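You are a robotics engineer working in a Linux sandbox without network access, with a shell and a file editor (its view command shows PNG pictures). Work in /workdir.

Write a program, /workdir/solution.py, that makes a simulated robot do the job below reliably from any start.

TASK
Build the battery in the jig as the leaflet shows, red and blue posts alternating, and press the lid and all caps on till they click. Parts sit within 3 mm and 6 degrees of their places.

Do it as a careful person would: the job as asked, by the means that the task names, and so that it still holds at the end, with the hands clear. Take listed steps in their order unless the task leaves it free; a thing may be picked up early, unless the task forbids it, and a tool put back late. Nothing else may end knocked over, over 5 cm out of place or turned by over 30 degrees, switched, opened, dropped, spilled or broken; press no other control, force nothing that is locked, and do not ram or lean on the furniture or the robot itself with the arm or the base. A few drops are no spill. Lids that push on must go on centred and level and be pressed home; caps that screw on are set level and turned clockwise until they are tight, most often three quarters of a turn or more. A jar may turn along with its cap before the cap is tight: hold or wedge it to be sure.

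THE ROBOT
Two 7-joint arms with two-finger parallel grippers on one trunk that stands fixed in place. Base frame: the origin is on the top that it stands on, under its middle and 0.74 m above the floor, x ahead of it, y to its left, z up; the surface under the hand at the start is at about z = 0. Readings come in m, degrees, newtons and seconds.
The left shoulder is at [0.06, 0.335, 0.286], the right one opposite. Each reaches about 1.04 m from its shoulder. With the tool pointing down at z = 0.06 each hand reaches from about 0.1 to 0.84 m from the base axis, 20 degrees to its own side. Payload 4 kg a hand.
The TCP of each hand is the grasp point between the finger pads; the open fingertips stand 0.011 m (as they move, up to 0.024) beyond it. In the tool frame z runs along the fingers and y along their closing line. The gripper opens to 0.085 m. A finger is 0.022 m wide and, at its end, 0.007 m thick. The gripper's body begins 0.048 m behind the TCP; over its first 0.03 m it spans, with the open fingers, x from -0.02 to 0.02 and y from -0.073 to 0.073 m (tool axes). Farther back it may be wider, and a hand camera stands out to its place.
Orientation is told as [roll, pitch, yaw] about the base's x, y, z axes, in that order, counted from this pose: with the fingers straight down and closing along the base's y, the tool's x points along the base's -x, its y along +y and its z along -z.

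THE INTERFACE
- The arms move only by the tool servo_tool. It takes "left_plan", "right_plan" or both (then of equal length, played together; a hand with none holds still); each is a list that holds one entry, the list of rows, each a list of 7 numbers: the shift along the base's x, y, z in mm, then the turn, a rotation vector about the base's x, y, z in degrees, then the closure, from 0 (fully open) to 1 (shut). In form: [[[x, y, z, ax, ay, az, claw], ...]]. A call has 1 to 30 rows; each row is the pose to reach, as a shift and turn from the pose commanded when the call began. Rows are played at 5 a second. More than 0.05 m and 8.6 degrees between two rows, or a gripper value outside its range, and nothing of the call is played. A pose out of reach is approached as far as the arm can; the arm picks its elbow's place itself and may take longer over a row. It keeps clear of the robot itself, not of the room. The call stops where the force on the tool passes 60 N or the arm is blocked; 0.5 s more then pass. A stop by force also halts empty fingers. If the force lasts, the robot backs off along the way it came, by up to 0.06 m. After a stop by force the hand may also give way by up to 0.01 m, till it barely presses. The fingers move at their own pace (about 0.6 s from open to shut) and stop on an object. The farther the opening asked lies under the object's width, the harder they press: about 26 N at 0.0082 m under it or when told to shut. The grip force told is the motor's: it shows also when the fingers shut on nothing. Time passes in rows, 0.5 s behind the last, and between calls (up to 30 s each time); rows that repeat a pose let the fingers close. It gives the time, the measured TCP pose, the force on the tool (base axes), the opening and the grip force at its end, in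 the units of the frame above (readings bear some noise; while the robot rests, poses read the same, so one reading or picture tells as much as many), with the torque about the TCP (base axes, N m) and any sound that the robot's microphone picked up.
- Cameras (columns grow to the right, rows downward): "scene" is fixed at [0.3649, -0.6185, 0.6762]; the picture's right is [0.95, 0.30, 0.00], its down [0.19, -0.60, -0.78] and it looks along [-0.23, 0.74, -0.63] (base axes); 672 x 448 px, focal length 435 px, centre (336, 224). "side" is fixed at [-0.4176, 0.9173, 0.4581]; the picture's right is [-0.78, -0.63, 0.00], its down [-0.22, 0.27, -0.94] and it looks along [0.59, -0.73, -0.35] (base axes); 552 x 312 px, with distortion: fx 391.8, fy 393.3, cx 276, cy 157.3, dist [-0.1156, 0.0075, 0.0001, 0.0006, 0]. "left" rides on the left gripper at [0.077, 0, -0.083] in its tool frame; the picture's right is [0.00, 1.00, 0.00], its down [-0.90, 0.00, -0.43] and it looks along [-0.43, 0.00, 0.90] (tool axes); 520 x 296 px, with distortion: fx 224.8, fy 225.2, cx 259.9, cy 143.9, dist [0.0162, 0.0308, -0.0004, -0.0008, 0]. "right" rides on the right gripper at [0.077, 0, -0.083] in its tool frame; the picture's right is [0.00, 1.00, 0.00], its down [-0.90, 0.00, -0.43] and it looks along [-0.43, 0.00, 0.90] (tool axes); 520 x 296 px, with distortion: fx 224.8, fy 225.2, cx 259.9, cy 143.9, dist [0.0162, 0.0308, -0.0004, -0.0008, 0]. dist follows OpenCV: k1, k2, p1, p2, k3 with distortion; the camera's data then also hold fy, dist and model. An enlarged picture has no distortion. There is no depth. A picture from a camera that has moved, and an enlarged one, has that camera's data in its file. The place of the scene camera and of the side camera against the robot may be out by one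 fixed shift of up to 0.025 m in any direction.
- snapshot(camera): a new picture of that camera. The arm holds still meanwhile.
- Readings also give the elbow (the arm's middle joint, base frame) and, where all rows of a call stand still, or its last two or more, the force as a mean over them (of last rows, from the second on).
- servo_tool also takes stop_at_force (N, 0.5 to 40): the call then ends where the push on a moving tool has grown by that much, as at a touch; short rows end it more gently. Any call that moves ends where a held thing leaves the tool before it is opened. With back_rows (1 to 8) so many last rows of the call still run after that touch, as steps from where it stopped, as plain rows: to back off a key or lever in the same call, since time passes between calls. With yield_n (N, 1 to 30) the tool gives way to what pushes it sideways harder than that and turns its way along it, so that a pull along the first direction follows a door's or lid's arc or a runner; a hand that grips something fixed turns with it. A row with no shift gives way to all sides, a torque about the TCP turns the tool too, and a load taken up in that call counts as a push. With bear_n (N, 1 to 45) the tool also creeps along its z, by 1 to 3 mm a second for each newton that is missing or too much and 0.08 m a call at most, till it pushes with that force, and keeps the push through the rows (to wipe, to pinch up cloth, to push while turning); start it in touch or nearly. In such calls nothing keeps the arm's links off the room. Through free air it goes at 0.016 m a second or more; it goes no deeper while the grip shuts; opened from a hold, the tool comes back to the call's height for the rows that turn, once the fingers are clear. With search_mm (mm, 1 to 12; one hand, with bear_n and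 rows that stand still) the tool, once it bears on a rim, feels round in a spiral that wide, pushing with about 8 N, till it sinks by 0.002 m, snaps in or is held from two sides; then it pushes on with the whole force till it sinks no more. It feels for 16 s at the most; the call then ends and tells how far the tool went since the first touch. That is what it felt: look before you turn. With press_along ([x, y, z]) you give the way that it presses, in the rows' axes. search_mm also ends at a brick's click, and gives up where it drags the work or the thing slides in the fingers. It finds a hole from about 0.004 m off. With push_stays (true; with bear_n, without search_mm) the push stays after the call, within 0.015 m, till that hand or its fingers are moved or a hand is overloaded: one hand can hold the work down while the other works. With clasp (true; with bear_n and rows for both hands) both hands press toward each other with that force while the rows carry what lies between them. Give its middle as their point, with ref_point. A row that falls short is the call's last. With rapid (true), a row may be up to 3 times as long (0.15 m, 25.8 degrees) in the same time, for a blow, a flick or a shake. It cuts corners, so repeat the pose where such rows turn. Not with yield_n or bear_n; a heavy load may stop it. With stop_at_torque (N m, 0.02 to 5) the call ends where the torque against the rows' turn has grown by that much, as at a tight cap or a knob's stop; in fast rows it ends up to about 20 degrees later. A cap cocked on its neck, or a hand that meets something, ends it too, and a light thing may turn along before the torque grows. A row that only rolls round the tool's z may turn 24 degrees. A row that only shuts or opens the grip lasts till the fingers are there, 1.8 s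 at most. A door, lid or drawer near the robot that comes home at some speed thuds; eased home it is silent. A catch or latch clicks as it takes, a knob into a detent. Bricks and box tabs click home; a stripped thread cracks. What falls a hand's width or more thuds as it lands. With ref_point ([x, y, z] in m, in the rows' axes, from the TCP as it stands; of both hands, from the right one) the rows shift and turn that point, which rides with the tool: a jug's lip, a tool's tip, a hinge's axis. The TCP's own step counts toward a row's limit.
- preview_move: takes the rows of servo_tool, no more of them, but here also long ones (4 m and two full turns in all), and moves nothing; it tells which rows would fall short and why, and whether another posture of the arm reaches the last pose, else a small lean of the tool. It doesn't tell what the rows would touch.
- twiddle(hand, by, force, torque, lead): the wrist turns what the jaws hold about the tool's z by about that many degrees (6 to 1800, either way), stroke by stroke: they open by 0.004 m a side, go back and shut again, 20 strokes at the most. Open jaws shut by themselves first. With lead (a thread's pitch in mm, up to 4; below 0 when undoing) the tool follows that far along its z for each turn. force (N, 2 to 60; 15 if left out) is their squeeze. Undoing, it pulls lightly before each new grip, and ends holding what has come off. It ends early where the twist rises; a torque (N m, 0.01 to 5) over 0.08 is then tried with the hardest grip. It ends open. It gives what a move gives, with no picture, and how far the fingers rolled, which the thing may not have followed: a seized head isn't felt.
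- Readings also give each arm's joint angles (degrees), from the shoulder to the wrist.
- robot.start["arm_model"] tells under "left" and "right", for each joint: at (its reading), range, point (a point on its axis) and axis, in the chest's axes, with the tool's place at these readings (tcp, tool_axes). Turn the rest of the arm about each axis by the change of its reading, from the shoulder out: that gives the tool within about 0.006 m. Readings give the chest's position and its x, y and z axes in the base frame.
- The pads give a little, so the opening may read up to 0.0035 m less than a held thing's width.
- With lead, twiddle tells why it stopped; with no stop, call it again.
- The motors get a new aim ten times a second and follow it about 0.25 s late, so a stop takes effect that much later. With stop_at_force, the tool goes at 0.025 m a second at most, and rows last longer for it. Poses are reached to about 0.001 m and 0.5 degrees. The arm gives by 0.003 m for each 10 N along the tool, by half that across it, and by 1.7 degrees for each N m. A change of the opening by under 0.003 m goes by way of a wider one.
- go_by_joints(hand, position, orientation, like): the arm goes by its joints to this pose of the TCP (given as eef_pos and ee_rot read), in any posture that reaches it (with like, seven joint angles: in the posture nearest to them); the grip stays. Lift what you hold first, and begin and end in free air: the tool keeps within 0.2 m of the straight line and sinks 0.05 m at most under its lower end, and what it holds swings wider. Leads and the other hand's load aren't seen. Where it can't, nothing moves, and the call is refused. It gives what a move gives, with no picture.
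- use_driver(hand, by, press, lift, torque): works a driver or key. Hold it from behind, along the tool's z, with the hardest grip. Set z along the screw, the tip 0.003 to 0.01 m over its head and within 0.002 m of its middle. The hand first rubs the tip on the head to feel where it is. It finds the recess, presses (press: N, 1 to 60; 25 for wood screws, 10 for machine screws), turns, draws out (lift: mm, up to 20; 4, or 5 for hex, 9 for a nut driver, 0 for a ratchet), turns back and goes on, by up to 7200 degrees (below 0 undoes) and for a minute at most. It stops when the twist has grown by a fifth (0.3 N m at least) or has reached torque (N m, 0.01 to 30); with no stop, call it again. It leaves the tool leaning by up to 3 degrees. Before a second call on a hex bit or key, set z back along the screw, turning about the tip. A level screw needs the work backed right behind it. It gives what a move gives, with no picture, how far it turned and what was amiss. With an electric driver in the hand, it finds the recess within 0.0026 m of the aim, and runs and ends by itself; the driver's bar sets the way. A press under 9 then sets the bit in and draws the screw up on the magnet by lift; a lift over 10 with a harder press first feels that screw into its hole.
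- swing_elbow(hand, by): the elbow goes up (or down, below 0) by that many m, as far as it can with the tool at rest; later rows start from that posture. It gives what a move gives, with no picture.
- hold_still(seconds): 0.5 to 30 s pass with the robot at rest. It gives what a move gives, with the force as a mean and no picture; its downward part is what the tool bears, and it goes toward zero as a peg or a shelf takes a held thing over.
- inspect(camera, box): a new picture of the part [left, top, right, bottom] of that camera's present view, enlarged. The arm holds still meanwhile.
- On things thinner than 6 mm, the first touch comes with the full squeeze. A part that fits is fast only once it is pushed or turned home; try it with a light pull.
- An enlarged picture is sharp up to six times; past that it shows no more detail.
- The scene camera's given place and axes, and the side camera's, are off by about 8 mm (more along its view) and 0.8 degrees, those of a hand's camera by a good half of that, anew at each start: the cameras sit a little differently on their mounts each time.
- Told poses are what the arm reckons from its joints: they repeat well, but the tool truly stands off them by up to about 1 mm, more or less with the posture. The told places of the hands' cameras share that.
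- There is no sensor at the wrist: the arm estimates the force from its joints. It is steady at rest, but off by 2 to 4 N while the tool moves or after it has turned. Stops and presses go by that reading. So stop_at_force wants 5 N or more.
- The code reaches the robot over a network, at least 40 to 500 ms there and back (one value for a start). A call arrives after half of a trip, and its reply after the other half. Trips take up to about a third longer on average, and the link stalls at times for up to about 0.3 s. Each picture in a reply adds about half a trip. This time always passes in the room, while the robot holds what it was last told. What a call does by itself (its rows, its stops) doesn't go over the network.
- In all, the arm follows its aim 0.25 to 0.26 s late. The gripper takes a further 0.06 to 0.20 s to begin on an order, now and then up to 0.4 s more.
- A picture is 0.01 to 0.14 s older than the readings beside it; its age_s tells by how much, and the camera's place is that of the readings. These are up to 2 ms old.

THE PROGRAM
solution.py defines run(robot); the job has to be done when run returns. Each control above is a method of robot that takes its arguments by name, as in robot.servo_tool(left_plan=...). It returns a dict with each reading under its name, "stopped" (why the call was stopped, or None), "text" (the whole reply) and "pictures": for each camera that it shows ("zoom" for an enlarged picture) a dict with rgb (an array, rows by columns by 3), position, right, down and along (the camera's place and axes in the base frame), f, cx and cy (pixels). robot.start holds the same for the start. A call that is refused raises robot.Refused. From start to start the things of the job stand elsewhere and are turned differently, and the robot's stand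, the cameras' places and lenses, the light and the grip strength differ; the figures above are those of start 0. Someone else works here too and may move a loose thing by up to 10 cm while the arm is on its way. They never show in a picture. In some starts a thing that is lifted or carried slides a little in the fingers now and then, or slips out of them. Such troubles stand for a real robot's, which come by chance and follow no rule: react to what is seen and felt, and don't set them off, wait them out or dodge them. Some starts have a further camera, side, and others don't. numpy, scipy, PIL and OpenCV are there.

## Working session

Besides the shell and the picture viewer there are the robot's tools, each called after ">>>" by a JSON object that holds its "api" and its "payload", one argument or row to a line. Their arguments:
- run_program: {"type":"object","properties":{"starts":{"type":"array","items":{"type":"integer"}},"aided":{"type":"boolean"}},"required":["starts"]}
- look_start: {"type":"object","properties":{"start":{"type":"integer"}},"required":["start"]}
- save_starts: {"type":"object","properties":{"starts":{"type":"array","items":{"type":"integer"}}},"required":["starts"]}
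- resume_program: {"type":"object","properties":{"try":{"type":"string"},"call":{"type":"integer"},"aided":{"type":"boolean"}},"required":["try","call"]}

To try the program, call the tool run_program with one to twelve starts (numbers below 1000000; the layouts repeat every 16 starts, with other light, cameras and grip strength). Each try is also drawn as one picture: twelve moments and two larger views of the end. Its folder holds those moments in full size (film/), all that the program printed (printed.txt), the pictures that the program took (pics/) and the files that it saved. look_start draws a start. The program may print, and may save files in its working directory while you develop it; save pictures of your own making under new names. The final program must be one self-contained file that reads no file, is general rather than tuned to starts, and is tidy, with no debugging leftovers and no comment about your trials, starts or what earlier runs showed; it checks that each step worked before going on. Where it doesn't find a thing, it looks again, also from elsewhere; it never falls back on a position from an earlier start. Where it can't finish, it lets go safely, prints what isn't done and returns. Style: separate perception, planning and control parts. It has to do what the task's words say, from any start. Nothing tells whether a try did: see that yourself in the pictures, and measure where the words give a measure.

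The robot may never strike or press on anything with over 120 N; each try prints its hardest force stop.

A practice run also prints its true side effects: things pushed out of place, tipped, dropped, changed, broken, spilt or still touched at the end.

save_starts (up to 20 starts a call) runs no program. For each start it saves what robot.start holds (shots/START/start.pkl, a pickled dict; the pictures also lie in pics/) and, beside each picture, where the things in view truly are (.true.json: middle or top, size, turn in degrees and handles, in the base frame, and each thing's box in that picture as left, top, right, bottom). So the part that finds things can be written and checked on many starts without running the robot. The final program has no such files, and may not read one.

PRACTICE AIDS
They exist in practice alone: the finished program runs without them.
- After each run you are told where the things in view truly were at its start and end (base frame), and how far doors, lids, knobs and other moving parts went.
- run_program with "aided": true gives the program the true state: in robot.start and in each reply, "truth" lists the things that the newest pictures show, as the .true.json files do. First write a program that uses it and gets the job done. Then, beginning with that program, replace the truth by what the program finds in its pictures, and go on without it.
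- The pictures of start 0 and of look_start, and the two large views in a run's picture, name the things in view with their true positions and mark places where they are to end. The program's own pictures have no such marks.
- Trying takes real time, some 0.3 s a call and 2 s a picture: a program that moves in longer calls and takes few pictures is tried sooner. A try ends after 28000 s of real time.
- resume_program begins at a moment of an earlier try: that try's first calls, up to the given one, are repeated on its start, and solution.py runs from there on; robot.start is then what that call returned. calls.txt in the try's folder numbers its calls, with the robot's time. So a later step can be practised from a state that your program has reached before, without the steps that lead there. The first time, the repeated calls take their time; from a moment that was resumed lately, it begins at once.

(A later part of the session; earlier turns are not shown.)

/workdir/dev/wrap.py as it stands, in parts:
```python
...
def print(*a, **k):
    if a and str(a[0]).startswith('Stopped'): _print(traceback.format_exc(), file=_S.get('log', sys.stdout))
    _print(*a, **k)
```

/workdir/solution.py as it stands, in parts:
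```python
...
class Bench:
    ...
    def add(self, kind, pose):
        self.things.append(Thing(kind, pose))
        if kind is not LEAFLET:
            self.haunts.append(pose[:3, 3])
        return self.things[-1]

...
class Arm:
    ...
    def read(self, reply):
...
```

```bash
cd /workdir && sed -n 1780,2289p solution.py
```

```text
    def park(self, arm):
        goal = arm.chain.parked(-np.clip(arm.posture[5], -150, 150))
        if distance(arm.tool, goal) > 0.01:
            self.go(arm, goal)

    def travel(self, arm, goal):
        """Takes an arm to a pose; the other one first parks if it is anywhere near the way."""
        chain, other = arm.chain, self.other(arm)
        elbows, tools = chain.forward(np.linspace(arm.posture, chain.posture(goal), 12))
        swept = np.concatenate([chain.links(elbows, tools), placed(tools, arm.hand())], 1)
        if gaps(swept, other.body()[len(COLUMN):], 0.15).min() < 0.15:
            self.park(other)
        self.busy = arm
        self.go(arm, goal)

    def reach_viewpoint(self, arm, tool):
        """Takes an open hand to a pose. Tells whether it got there."""
        arm.opening = OPEN
        with contextlib.suppress(Trouble), self.visit(arm, tool, tool):
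            return True
        return False

    @contextlib.contextmanager
    def visit(self, arm, tool, start):
        """Takes an arm to the start of its work at a tool pose. On trouble it draws back there and shuns that pose."""
        arrived = False
        try:
            self.travel(arm, start)
            arrived = True
            yield
        except Trouble as trouble:
            if not isinstance(trouble, Lost):
                arm.shunned.append(tool)
            for _ in range(2):
                if arrived and distance(arm.tool, start) > 5 * MM:
                    arm.feel(start, force=30.0)
            raise

    def set_aside(self, arm):
        """Sets down a part, however it is held, at a roomy place if the arm gets to one. Gives the part."""
        part, space = arm.load, self.space(arm)
        tools = np.reshape([moved(ALL_ROUND @ frame(rotation=FINGERS_DOWN), point + 0.14 * UP)
                            for point in roomy_places(part.kind, self.bench, [space])], (-1, 4, 4))
        tools = tools[space.clearance(tools, arm.hand(), 0.02) > 0.01]
        with contextlib.suppress(Trouble):
            if len(tools):
                self.travel(arm, tools[arm.chain.seconds(arm.chain.posture(tools), space.now).argmin()])
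        if arm.load:
            arm.set_down()
        return part

    def withdraw(self):
        """Sets down whatever is still held and takes the hands away."""
        for arm in sorted(self.arms, key=lambda arm: arm is not self.busy):
            with contextlib.suppress(Trouble, self.robot.Refused):
                if arm.load:
                    self.set_aside(arm)
            with contextlib.suppress(Trouble, self.robot.Refused):
                self.park(arm)

    def look(self, arm, point=None, radius=None):
        robot = np.concatenate([arm.body(len(FINGERS)), self.other(arm).body()])
        return View(arm.picture(point, radius), arm.camera, arm.tool, robot)


# ======================================================================================================
# The job
# ======================================================================================================

class Hopeless(Exception):
    """The job cannot be carried on."""


class Scout:
    """Finds the things on the bench with the hands' cameras."""

    ARCS = (0.34, 0.42, 0.28, 0.5)

    def __init__(self, pilot, bench):
        self.pilot, self.bench = pilot, bench
        self.missing = []

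    def sweep(self, radius):
        """Wide views from an arc round each arm's base."""
        views = []
        for arm in self.pilot.arms:
            roll = -120 * np.sign(arm.posture[5])
            tools = arm.chain.hovering(np.arange(-84, 109, 24) * arm.chain.outward, radius, Pilot.HIGH, 25, roll)
            for tool in tools[self.pilot.space(arm).clearance(tools, OPEN_HAND, 0.02) > 0.01]:
                if self.pilot.reach_viewpoint(arm, tool):
                    views.append(self.pilot.look(arm))
        return views

    def study(self, targets):
        """Takes enlarged views of each target from several sides."""
        pilot, failures = self.pilot, 0
        while failures < 4 and (wanting := [target for target in targets if len(target.views) < target.wanted]):
            offers = []
            for arm in pilot.arms:
                boxes = np.concatenate([self.bench.boxes(), pilot.other(arm).body()])
                value, tool, shown = best_viewpoint(pilot.space(arm), arm.camera, wanting, boxes)
                offers.append((value * (1 if arm is pilot.busy else 0.3), arm, tool, shown))
            value, arm, tool, shown = max(offers, key=lambda offer: offer[0])
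            if not shown:
                return
            if pilot.reach_viewpoint(arm, tool):
                for target in shown:
                    target.views.append(pilot.look(arm, target.point, target.radius))
            else:
                failures += 1

    def calibrate(self, case, views):
        """Finds where the case is and, from that, how the cameras are turned. Tells whether all views agree."""
        for reach in (8 * MM, 3 * MM):
            pose = level(case.pose[:3, 3] * [1, 1, 0], heading(case.pose))
            found = fit(CASE.shape, pose, views, np.concatenate([MAST, placed(pose, JIG)]), reach, ON_BENCH,
                        cameras=[arm.camera for arm in self.pilot.arms])
            case.pose = found.pose
        return found.support > 0.6

    def get_bearings(self):
        """Sweeps till the cameras are set right and agree on the case. Gives the case and the views."""
        views = []
        for radius in self.ARCS:
            views += self.sweep(radius)
            if all([set_up_camera([view for view in views if view.camera is arm.camera], arm.width)
                    for arm in self.pilot.arms]):
                case = Thing(CASE, find_case(views).pose)
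                if self.calibrate(case, views):
                    return self.bench.add(CASE, case.pose), views
        raise Hopeless('the case is not to be seen')

    def survey(self):
        """Finds the fixtures and the parts."""
        bench, (case, views) = self.bench, self.get_bearings()
        self.add_marked(views)
        self.add_trays(case, views)
        rims = [Target(apply(case.pose, [0, 0, 0.08]), 0.1, camera=arm.camera) for arm in self.pilot.arms]
        leads = self.new_leads(views, [])
        self.study(leads + rims)
        views += [view for target in rims for view in target.views]
        self.calibrate(case, views)
        case.pose = label_to_front(case.pose, views, MAST)
        for part in bench.loose(*LARGE_PARTS):
            part.pose = settled(part.kind, fit(part.kind.shape, part.pose, views, bench.screens(part), 5 * MM).pose)
        self.add_rack()
        self.follow_up(leads)
        self.collect(views, leads)

    def add_new(self, kind, pose):
        """Adds a thing of a kind that is lacking, unless it is known already."""
        middle = apply(pose, kind.shape.middle)
        if self.bench.lacks(kind) and all(norm(other.middle - middle) > 8 * MM for other in self.bench.all(kind)):
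            self.bench.add(kind, settled(kind, pose))

    def add_marked(self, views):
        """Adds the things with a red and a blue mark, if need be also from among the colours on the leaflet."""
        bench = self.bench
        for kind in (LEAFLET, *LARGE_PARTS):
            for ignored in ([], *zip(bench.all(LEAFLET))):
                if bench.lacks(kind):
                    for found in find_marked(kind, views, bench.in_sight(*ignored), bench.boxes()):
                        self.add_new(kind, found.pose)

    def add_trays(self, case, views):
        for kind in (CAP_TRAY, LINK_TRAY):
            found = find_tray(kind, views, case.pose, self.bench.boxes())
            if found.support > 0.25:
                self.bench.add(kind, found.pose)

    def add_rack(self):
        """The rack is under the groups that stand upright and, with their neighbours, above the bench."""
        upright = [group for group in self.bench.all(GROUP) if angle_between(group.pose[:3, 2], UP) < 10]
        for group in upright:
            if np.mean([other.pose[2, 3] for other in upright if distance(other.pose, group.pose) < 0.055]) > 2 * MM:
                slot = self.bench.add(RACK_SLOT, level(group.pose[:3, 3] * [1, 1, 0], heading(group.pose)))
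                group.pose = slot.pose @ shift(z=RACK_FLOOR * MM)

    def new_leads(self, views, examined):
        """The likeliest spots for the lacking parts, as targets to study."""
        bench, leads = self.bench, []
        for tint, (kinds, radius) in itertools.product([*HUES, *SHADES], ((LARGE_PARTS, 0.1), (SMALL_PARTS, 0.035))):
            kinds = [kind for kind in kinds if tint in kind.marks]
            if lacking := sum(kind.count - len(bench.all(kind)) for kind in kinds):
                done = [lead for lead in examined + leads if lead.kinds == kinds]
                rated = [(spot.votes - 5 * away, spot) for spot in find_spots(views, tint, bench.in_sight(), 0.9)
                         if (away := min(norm(thing.middle - spot.point) for thing in bench.things)) < 0.5
                         and all(norm(lead.point - spot.point) > radius / 3 for lead in done)]
                leads += [Target(spot.point, radius, spot=spot, kinds=kinds)
                          for _, spot in sorted(rated, key=lambda pair: -pair[0])[:lacking]]
        return leads

    def follow_up(self, leads):
        """Adds the parts that show in the close views of the leads."""
        for lead in leads:
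            if any(map(self.bench.lacks, lead.kinds)):
                find, needed = (find_small, 0.6) if lead.kinds[0] in SMALL_PARTS else (find_large, 0.66)
                kind, found = find(lead.kinds, lead.spot, lead.views, self.bench)
                if found.support > needed:
                    self.add_new(kind, found.pose)

    def track_leaflet(self, views):
        """Finds the leaflet anew, as it stands loose and may have been shifted."""
        for leaflet in self.bench.all(LEAFLET):
            x, y, yaw = np.mgrid[-2:3, -1:2, -2:3].reshape(3, -1)
            nearby, screens = leaflet.pose @ shift(0.02 * x, 0.02 * y) @ turn('z', 5 * yaw), self.bench.boxes(leaflet)
            stayed = best_fit(LEAFLET.shape, [leaflet.pose], views, screens, 2 * MM, freedom=ON_BENCH)
            shifted = best_fit(LEAFLET.shape, nearby, views, screens, 0.015, freedom=ON_BENCH)
            if shifted.support > max(stayed.support + 0.2, 0.66):
                leaflet.pose = settled(LEAFLET, shifted.pose)

    def collect(self, views, examined=()):
        """Adds the lacking parts that show in some wide views."""
        self.track_leaflet(views)
        self.add_marked(views)
        examined = list(examined)
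        for _ in range(3):
            leads = self.new_leads(views, examined)
            self.study(leads)
            self.follow_up(leads)
            examined += leads

    def forget(self, part):
        self.bench.things.remove(part)
        self.missing.append(part)

    def look_for(self, part):
        """Looks round the place where a part was lost, then at that very place, then all over the bench."""
        bench, kind, point = self.bench, part.kind, part.middle
        low, high = bounds(bench.boxes())
        under = ((low < point + 0.01) & (high > point - 0.01))[:, :2].all(1) & (high[:, 2] < 0.14)
        target = Target(np.r_[point[:2], high[under, 2].max(initial=0)], 0.15)
        self.study([target])
        self.collect(target.views)
        if bench.lacks(kind) and target.views:
            found = fit(kind.shape, part.pose, target.views, bench.boxes(), 5 * MM, backdrop=bench.backdrop(kind))
            if found.support > 0.75:
                self.add_new(kind, found.pose)
        if bench.lacks(kind):
            self.collect(self.sweep(self.ARCS[0]))

    def search(self, kind):
        """Looks for the parts that were lost, and all over the bench while none of this kind is known."""
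        while self.missing:
            self.look_for(self.missing.pop())
        for radius in np.roll(self.ARCS, -1):
            if not self.bench.loose(kind):
                self.collect(self.sweep(radius))
        if not self.bench.loose(kind):
            raise Hopeless(f'no {kind.name} is to be seen')

    def refit(self, arm, thing, likely, freedom, about=None, possible=()):
        """A thing's pose in one picture from where the hand is, if it shows near a likely or a possible one."""
        shape, bench = thing.kind.shape, self.bench
        view = self.pilot.look(arm, thing.middle, shape.radius + 0.012)
        backdrop = np.concatenate([bench.backdrop(thing.kind, thing), placed(arm.tool, arm.hand()[:len(FINGERS)])])
        pose, needed = None, 0.6
        for poses in (likely, possible):
            if len(poses) and needed < 0.83:
                found = best_fit(shape, poses, [view], bench.screens(thing), 5 * MM, 8, backdrop, freedom=freedom,
                                 about=about)
                if found.support > needed:
                    pose = found.pose
                needed = max(found.support + 0.08, 0.64)
        if pose is not None and thing is arm.load and thing.kind is GROUP:
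            return refine_swing(pose, view, bench.screens(thing), about, freedom=freedom, backdrop=backdrop)
        return pose

    def check(self, arm, part, *other_poses):
        """Makes sure that a part lies before the hand about as believed."""
        x, y = np.mgrid[-8:9:4, -8:9:4].reshape(2, -1) * MM
        pose = self.refit(arm, part, [part.pose, *other_poses], spread(6, 6, 0.3, 0.3, 0.3, 10),
                          possible=shift(x, y) @ part.pose)
        if pose is None:
            raise Lost(part, 'is not where it was')
        part.update(settled(part.kind, pose))

    def check_hold(self, arm):
        """Finds how the part lies in the fingers; it may have slid or turned between them."""
        part, pinch = arm.load, arm.tool @ shift(z=fingertip(arm.width) - 4 * MM)
        x, z, swung, twisted = np.c_[np.mgrid[-8:9:4, -8:9:4, -60:61:5, 0:1].reshape(4, -1),
                                     np.mgrid[-4:5:4, -4:5:4, -10:11:10, -18:19:6].reshape(4, -1)]
        slid = pinch @ shift(x * MM, 0, z * MM) @ turn('y', swung) @ inverse(pinch) @ part.pose @ turn('z', twisted)
        pose = self.refit(arm, part, [part.pose], spread(2, 1, 2, 1.5, 8, 1.5), pinch, slid)
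        if pose is not None:
            part.update(pose)
            arm.hold = inverse(arm.tool) @ part.pose
        return pose is not None

    def check_base(self, arm, base):
        """Tells the motion by which the case or the lid seems off its believed pose, as this arm now stands."""
        pose = self.refit(arm, base, [base.pose], spread(3, 3, 0.5, 0.05, 0.05, 2))
        return np.eye(4) if pose is None else pose @ inverse(base.pose)


class Fitter:
    """Brings a part to one seat."""

    STEPS = 30
    EASY, AWKWARD = 8.0, 16.0

    def __init__(self, pilot, scout, bench, seat):
        self.pilot, self.scout, self.bench, self.seat = pilot, scout, bench, seat
        self.kind, self.place = seat.kind, bench.place_of(seat)
        self.detours = None
        self.clicks, self.pressings, self.fumbles, self.doubts = pilot.clicks, 0, 0, 0

    def fill(self):
        if not any(self.attempt(self.advance) for _ in range(self.STEPS)):
            raise Hopeless(f'the {self.seat.name} does not go in')

    def attempt(self, step, *arguments):
        try:
            return step(*arguments)
        except (Trouble, self.pilot.robot.Refused) as trouble:
            print(f'{self.seat.name}: {trouble}')
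            self.detours = None
            if isinstance(trouble, Lost):
                self.scout.forget(trouble.part)

    def advance(self):
        """Takes the next step towards filling the seat, by how things now stand. Tells whether it is filled."""
        for arm in self.pilot.arms:
            if arm.load:
                return self.deliver(arm)
        self.scout.search(self.kind)
        part = min(self.bench.loose(self.kind), key=lambda part: distance(part.pose, self.place))
        if self.kind.press and part.within(self.place, 6 * MM, self.kind.rise - 4 * MM, 15):
            self.pressings += 1
            self.secure(part)
            filled = self.pilot.clicks > self.clicks or self.pressings > 2 and part.within(self.place)
        else:
            filled = part.within(self.place)
        if filled:
            part.pose, part.seat = moved(part.pose, (self.place[2, 3] - part.pose[2, 3]) * UP), self.seat
        return filled or self.fetch()

    def ways(self, detours, *without):
        """The ways straight to the seat, or also those by a new grip on the bench."""
        spaces = self.pilot.spaces(*without)
        if not detours:
            return Ways(self.kind, [self.place], spaces)
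        if not self.detours:
            self.detours = Ways(self.kind, [self.place, *resting_poses(self.kind, self.bench, spaces)], spaces)
        return self.detours

    def fetch(self):
        """Picks up a part that lies loose on the battery, or else the one that is easiest to bring to the seat."""
        parts = self.bench.loose(self.kind)
        astray = [part for part in parts if self.bench.on_battery(part)]
        for detours, step, good in ((False, 15, self.EASY), (True, 15, self.AWKWARD), (True, 5, np.inf)):
            ways = self.ways(detours, *astray)
            move = min((best_move(self.pilot.spaces(part), part, grips_for(self.kind, step), ways.onward)
                        for part in astray or parts), key=lambda move: move.cost)
            if move.cost < good:
                self.fumbles += 1
                if self.fumbles % 5 == 0:
                    self.drag(move.part)
                return self.take(self.pilot.arms[move.arm], move.part, move.tool, move.width)
        self.drag((astray or parts)[0])
        raise Hopeless(f'no hand gets at a {self.kind.name}')

    def drag(self, part):
        """Slides a part out of a corner where the fingers cannot close on it, if there is a way."""
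        move, slide = best_drag(self.pilot.spaces(part), part)
        if move.cost == np.inf:
            return
        arm = self.pilot.arms[move.arm]
        arm.opening = 0.0
        with self.pilot.visit(arm, move.tool, move.tool @ BACK):
            arm.feel(move.tool, then_down=0.012)
            pressing = moved(arm.tool, -3 * MM * UP)
            arm.feel(pressing, moved(pressing, slide), force=20.0)
        arm.shunned.append(move.tool)
        arm.feel(arm.tool @ BACK)
        raise Lost(part, 'has been slid out of a corner')

    def take(self, arm, part, tool, width):
        grip, space = inverse(part.pose) @ tool, self.pilot.space(arm, part)
        arm.opening = wide = width + 2 * finger_spare(space, tool, width)
        with self.pilot.visit(arm, tool, tool @ BACK):
            ends_show = self.kind is LID and grip[2, 2] < 0
            self.scout.check(arm, part, *[part.pose @ turn('z', 180)] if ends_show else [])
            planned, tool = tool, part.pose @ grip
            if not slight_change(space, planned, tool, width):
                return
            arm.feel(tool @ shift(z=-0.025), tool)
            if distance(arm.tool, tool) > 2.5 * MM:
                raise Trouble('the fingers met something on their way to the part')
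            arm.set_fingers(0.0)
            if abs((found := arm.width) - width) > 3.5 * MM:
                arm.set_fingers(wide)
                raise Lost(part, 'has gone') if found < EMPTY else Trouble('the fingers did not close as planned')
            arm.load, arm.hold = part, inverse(arm.tool) @ part.pose
            if arm.feel(moved(tool, free_lift(space, tool, arm.hand(), part) * UP), force=20.0):
                arm.let_go(wide)
                raise Trouble('the part does not come up')
        self.fumbles = self.doubts = 0

    def deliver(self, arm):
        """Takes the held part to the seat, or to the bench for a new grip."""
        for detours, good in ((False, self.EASY), (True, np.inf)):
            offers = self.ways(detours).places(self.pilot.space(arm), arm.hold, arm.width)
            cost, k, tool = min(offers[self.doubts >= 3:], default=(np.inf, 0, None))
            if cost < good and self.doubts < 6:
                return self.put(arm, tool, None if k else self.bench.all(self.seat.base)[0])
        raise Lost(self.pilot.set_aside(arm), 'was held badly and has been set down')

    def put(self, arm, tool, base):
        """Sets the held part into the seat on its base, or on the bench if no base is given."""
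        part, goal, space = arm.load, tool @ arm.hold, self.pilot.space(arm)
        with self.pilot.visit(arm, tool, moved(tool, (self.kind.rise + HOVER) * UP)):
            self.doubts += 1
            if not self.scout.check_hold(arm) and base:
                raise Trouble('the part does not show in the fingers as it should')
            seeming = self.scout.check_base(arm, base) if base else np.eye(4)
            planned, tool = tool, seeming @ goal @ inverse(arm.hold)
            if not slight_change(space, planned, tool, arm.width):
                return
            self.lower(arm, tool, base)
            if base and self.kind.press and self.pilot.clicks <= self.clicks:
                arm.push(self.kind.press)
            arm.let_go(arm.width + 2 * np.clip(finger_spare(space, arm.tool, arm.width), 2.5 * MM, 4.5 * MM))
            part.pose = settled(self.kind, moved(seeming @ goal, (part.pose[2, 3] - goal[2, 3]) * UP))
            arm.glide(arm.tool @ BACK)
        self.scout.check(arm, part, seeming @ goal)
        part.pose = inverse(seeming) @ part.pose

    def lower(self, arm, tool, base):
        """Lowers the held part till it bears, and makes sure that it has entered its seat."""
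        rise = self.kind.rise
        if not arm.feel(moved(tool, (rise + HOVER / 2) * UP), moved(tool, rise * UP)):
            arm.feel(moved(tool, (rise - 2 * MM) * UP), moved(tool, 3 * MM * UP), then_down=0.012)
        if base and arm.tool[2, 3] - tool[2, 3] > 8 * MM:
            arm.feel_round(10.0)
        if arm.tool[2, 3] - tool[2, 3] > 8 * MM:
            raise Trouble('the part came down on something')

    def secure(self, part):
        """Presses the part, and the earlier ones that may have come loose under it, while a click is missing."""
        earlier = [other for other in self.bench.things if other.seat and other.kind.press]
        parts = [part] + sorted(earlier, key=lambda other: other.kind is not LID)
        for harder, other in itertools.product((2, 10, 2), parts):
            if self.pilot.clicks < len(parts):
                self.press(other, other.kind.press + harder * min(self.pressings, 2))

    def press(self, part, force):
        """Presses a part home with the shut fingertips, if a hand gets at it."""
        move = best_press(self.pilot.spaces(part), part)
        if move.cost == np.inf:
            return
        arm = self.pilot.arms[move.arm]
        arm.opening = 0.0
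        with self.pilot.visit(arm, move.tool, move.tool @ BACK):
            arm.feel(moved(move.tool, 3 * MM * UP), then_down=0.015)
            arm.push(force)
            part.pose = moved(part.pose, (arm.tool[2, 3] - move.tool[2, 3] + MM) * UP)
            arm.glide(move.tool @ BACK)
        self.scout.check(arm, part, level(part.pose[:3, 3], heading(part.pose)))


def restore_leaflet(pilot, scout, leaflet, home):
    """Slides the leaflet back towards its first pose if falling parts have shifted it far."""
    for _ in range(3):
        target = Target(apply(leaflet.pose, [0, 0, 0.06]), 0.25)
        scout.study([target])
        scout.track_leaflet(target.views)
        if norm(leaflet.middle - apply(home, LEAFLET.shape.middle)) < 0.035 and turn_between(leaflet.pose, home) < 20:
            return
        spaces, goal = pilot.spaces(leaflet), between(leaflet.pose, home, np.array([0.7]))
        move = best_move(spaces, leaflet, grips_for(LEAFLET, 5), Ways(LEAFLET, goal, spaces).onward)
        if move.cost == np.inf:
            break
        arm = pilot.arms[move.arm]
        arm.opening = wide = 0.03
        with contextlib.suppress(Trouble), pilot.visit(arm, move.tool, move.tool @ BACK):
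            if not arm.feel(move.tool):
                arm.set_fingers(0.0)
                with contextlib.suppress(Trouble):
                    arm.feel(goal[0] @ inverse(leaflet.pose) @ move.tool, force=15.0)
                leaflet.pose = arm.tool @ inverse(move.tool) @ leaflet.pose
                arm.set_fingers(wide)
            arm.glide(arm.tool @ BACK)
    print('The leaflet may be out of its place.')


def run(robot):
    bench, steps = Bench(), leaflet_steps()
    pilot = Pilot(robot, bench)
    scout = Scout(pilot, bench)
    try:
        pilot.get_ready()
        scout.survey()
        homes = [(leaflet, leaflet.pose) for leaflet in bench.all(LEAFLET)]
        for _ in range(2 * len(steps)):
            if empty := bench.empty(steps):
                Fitter(pilot, scout, bench, empty[0]).fill()
        for leaflet, home in homes:
            restore_leaflet(pilot, scout, leaflet, home)
    except Exception as reason:
        print(f'Stopped: {reason}.')
    pilot.withdraw()
    silent = sum(seat.kind.press > 0 for seat in steps) - pilot.clicks
    if empty := bench.empty(steps):
        print(f'Not done: {", ".join(seat.name for seat in empty)}.')
    elif silent > 0:
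        print(f'Not done: all parts are in place, but {silent} of the lid and caps gave no lasting click.')
    else:
        print('The battery is built.')
```

```bash
cd /workdir && python3 - <<'E'
import ast,re,collections
src=open('solution.py').read(); t=ast.parse(src)
defs=set()
for n in ast.walk(t):
    if isinstance(n,(ast.FunctionDef,ast.ClassDef)): defs.add(n.name)
    if isinstance(n,(ast.Import,ast.ImportFrom)):
        for a in n.names: defs.add((a.asname or a.name).split('.')[0])
    if isinstance(n,ast.Name) and isinstance(n.ctx,ast.Store): defs.add(n.id)
    if isinstance(n,ast.Attribute) and isinstance(n.ctx,ast.Store): defs.add(n.attr)
used=collections.Counter()
for n in ast.walk(t):
    if isinstance(n,ast.Name) and isinstance(n.ctx,ast.Load): used[n.id]+=1
    if isinstance(n,ast.Attribute) and isinstance(n.ctx,ast.Load): used[n.attr]+=1
print(sorted(d for d in defs if not used[d]))
print(re.findall(r'truth|open\(|pickle|start\d|trial|debug',src))
E
cp solution.py final_v1.py
```

```text
['_', '__post_init__', 'run', 'step_of']
[]
```

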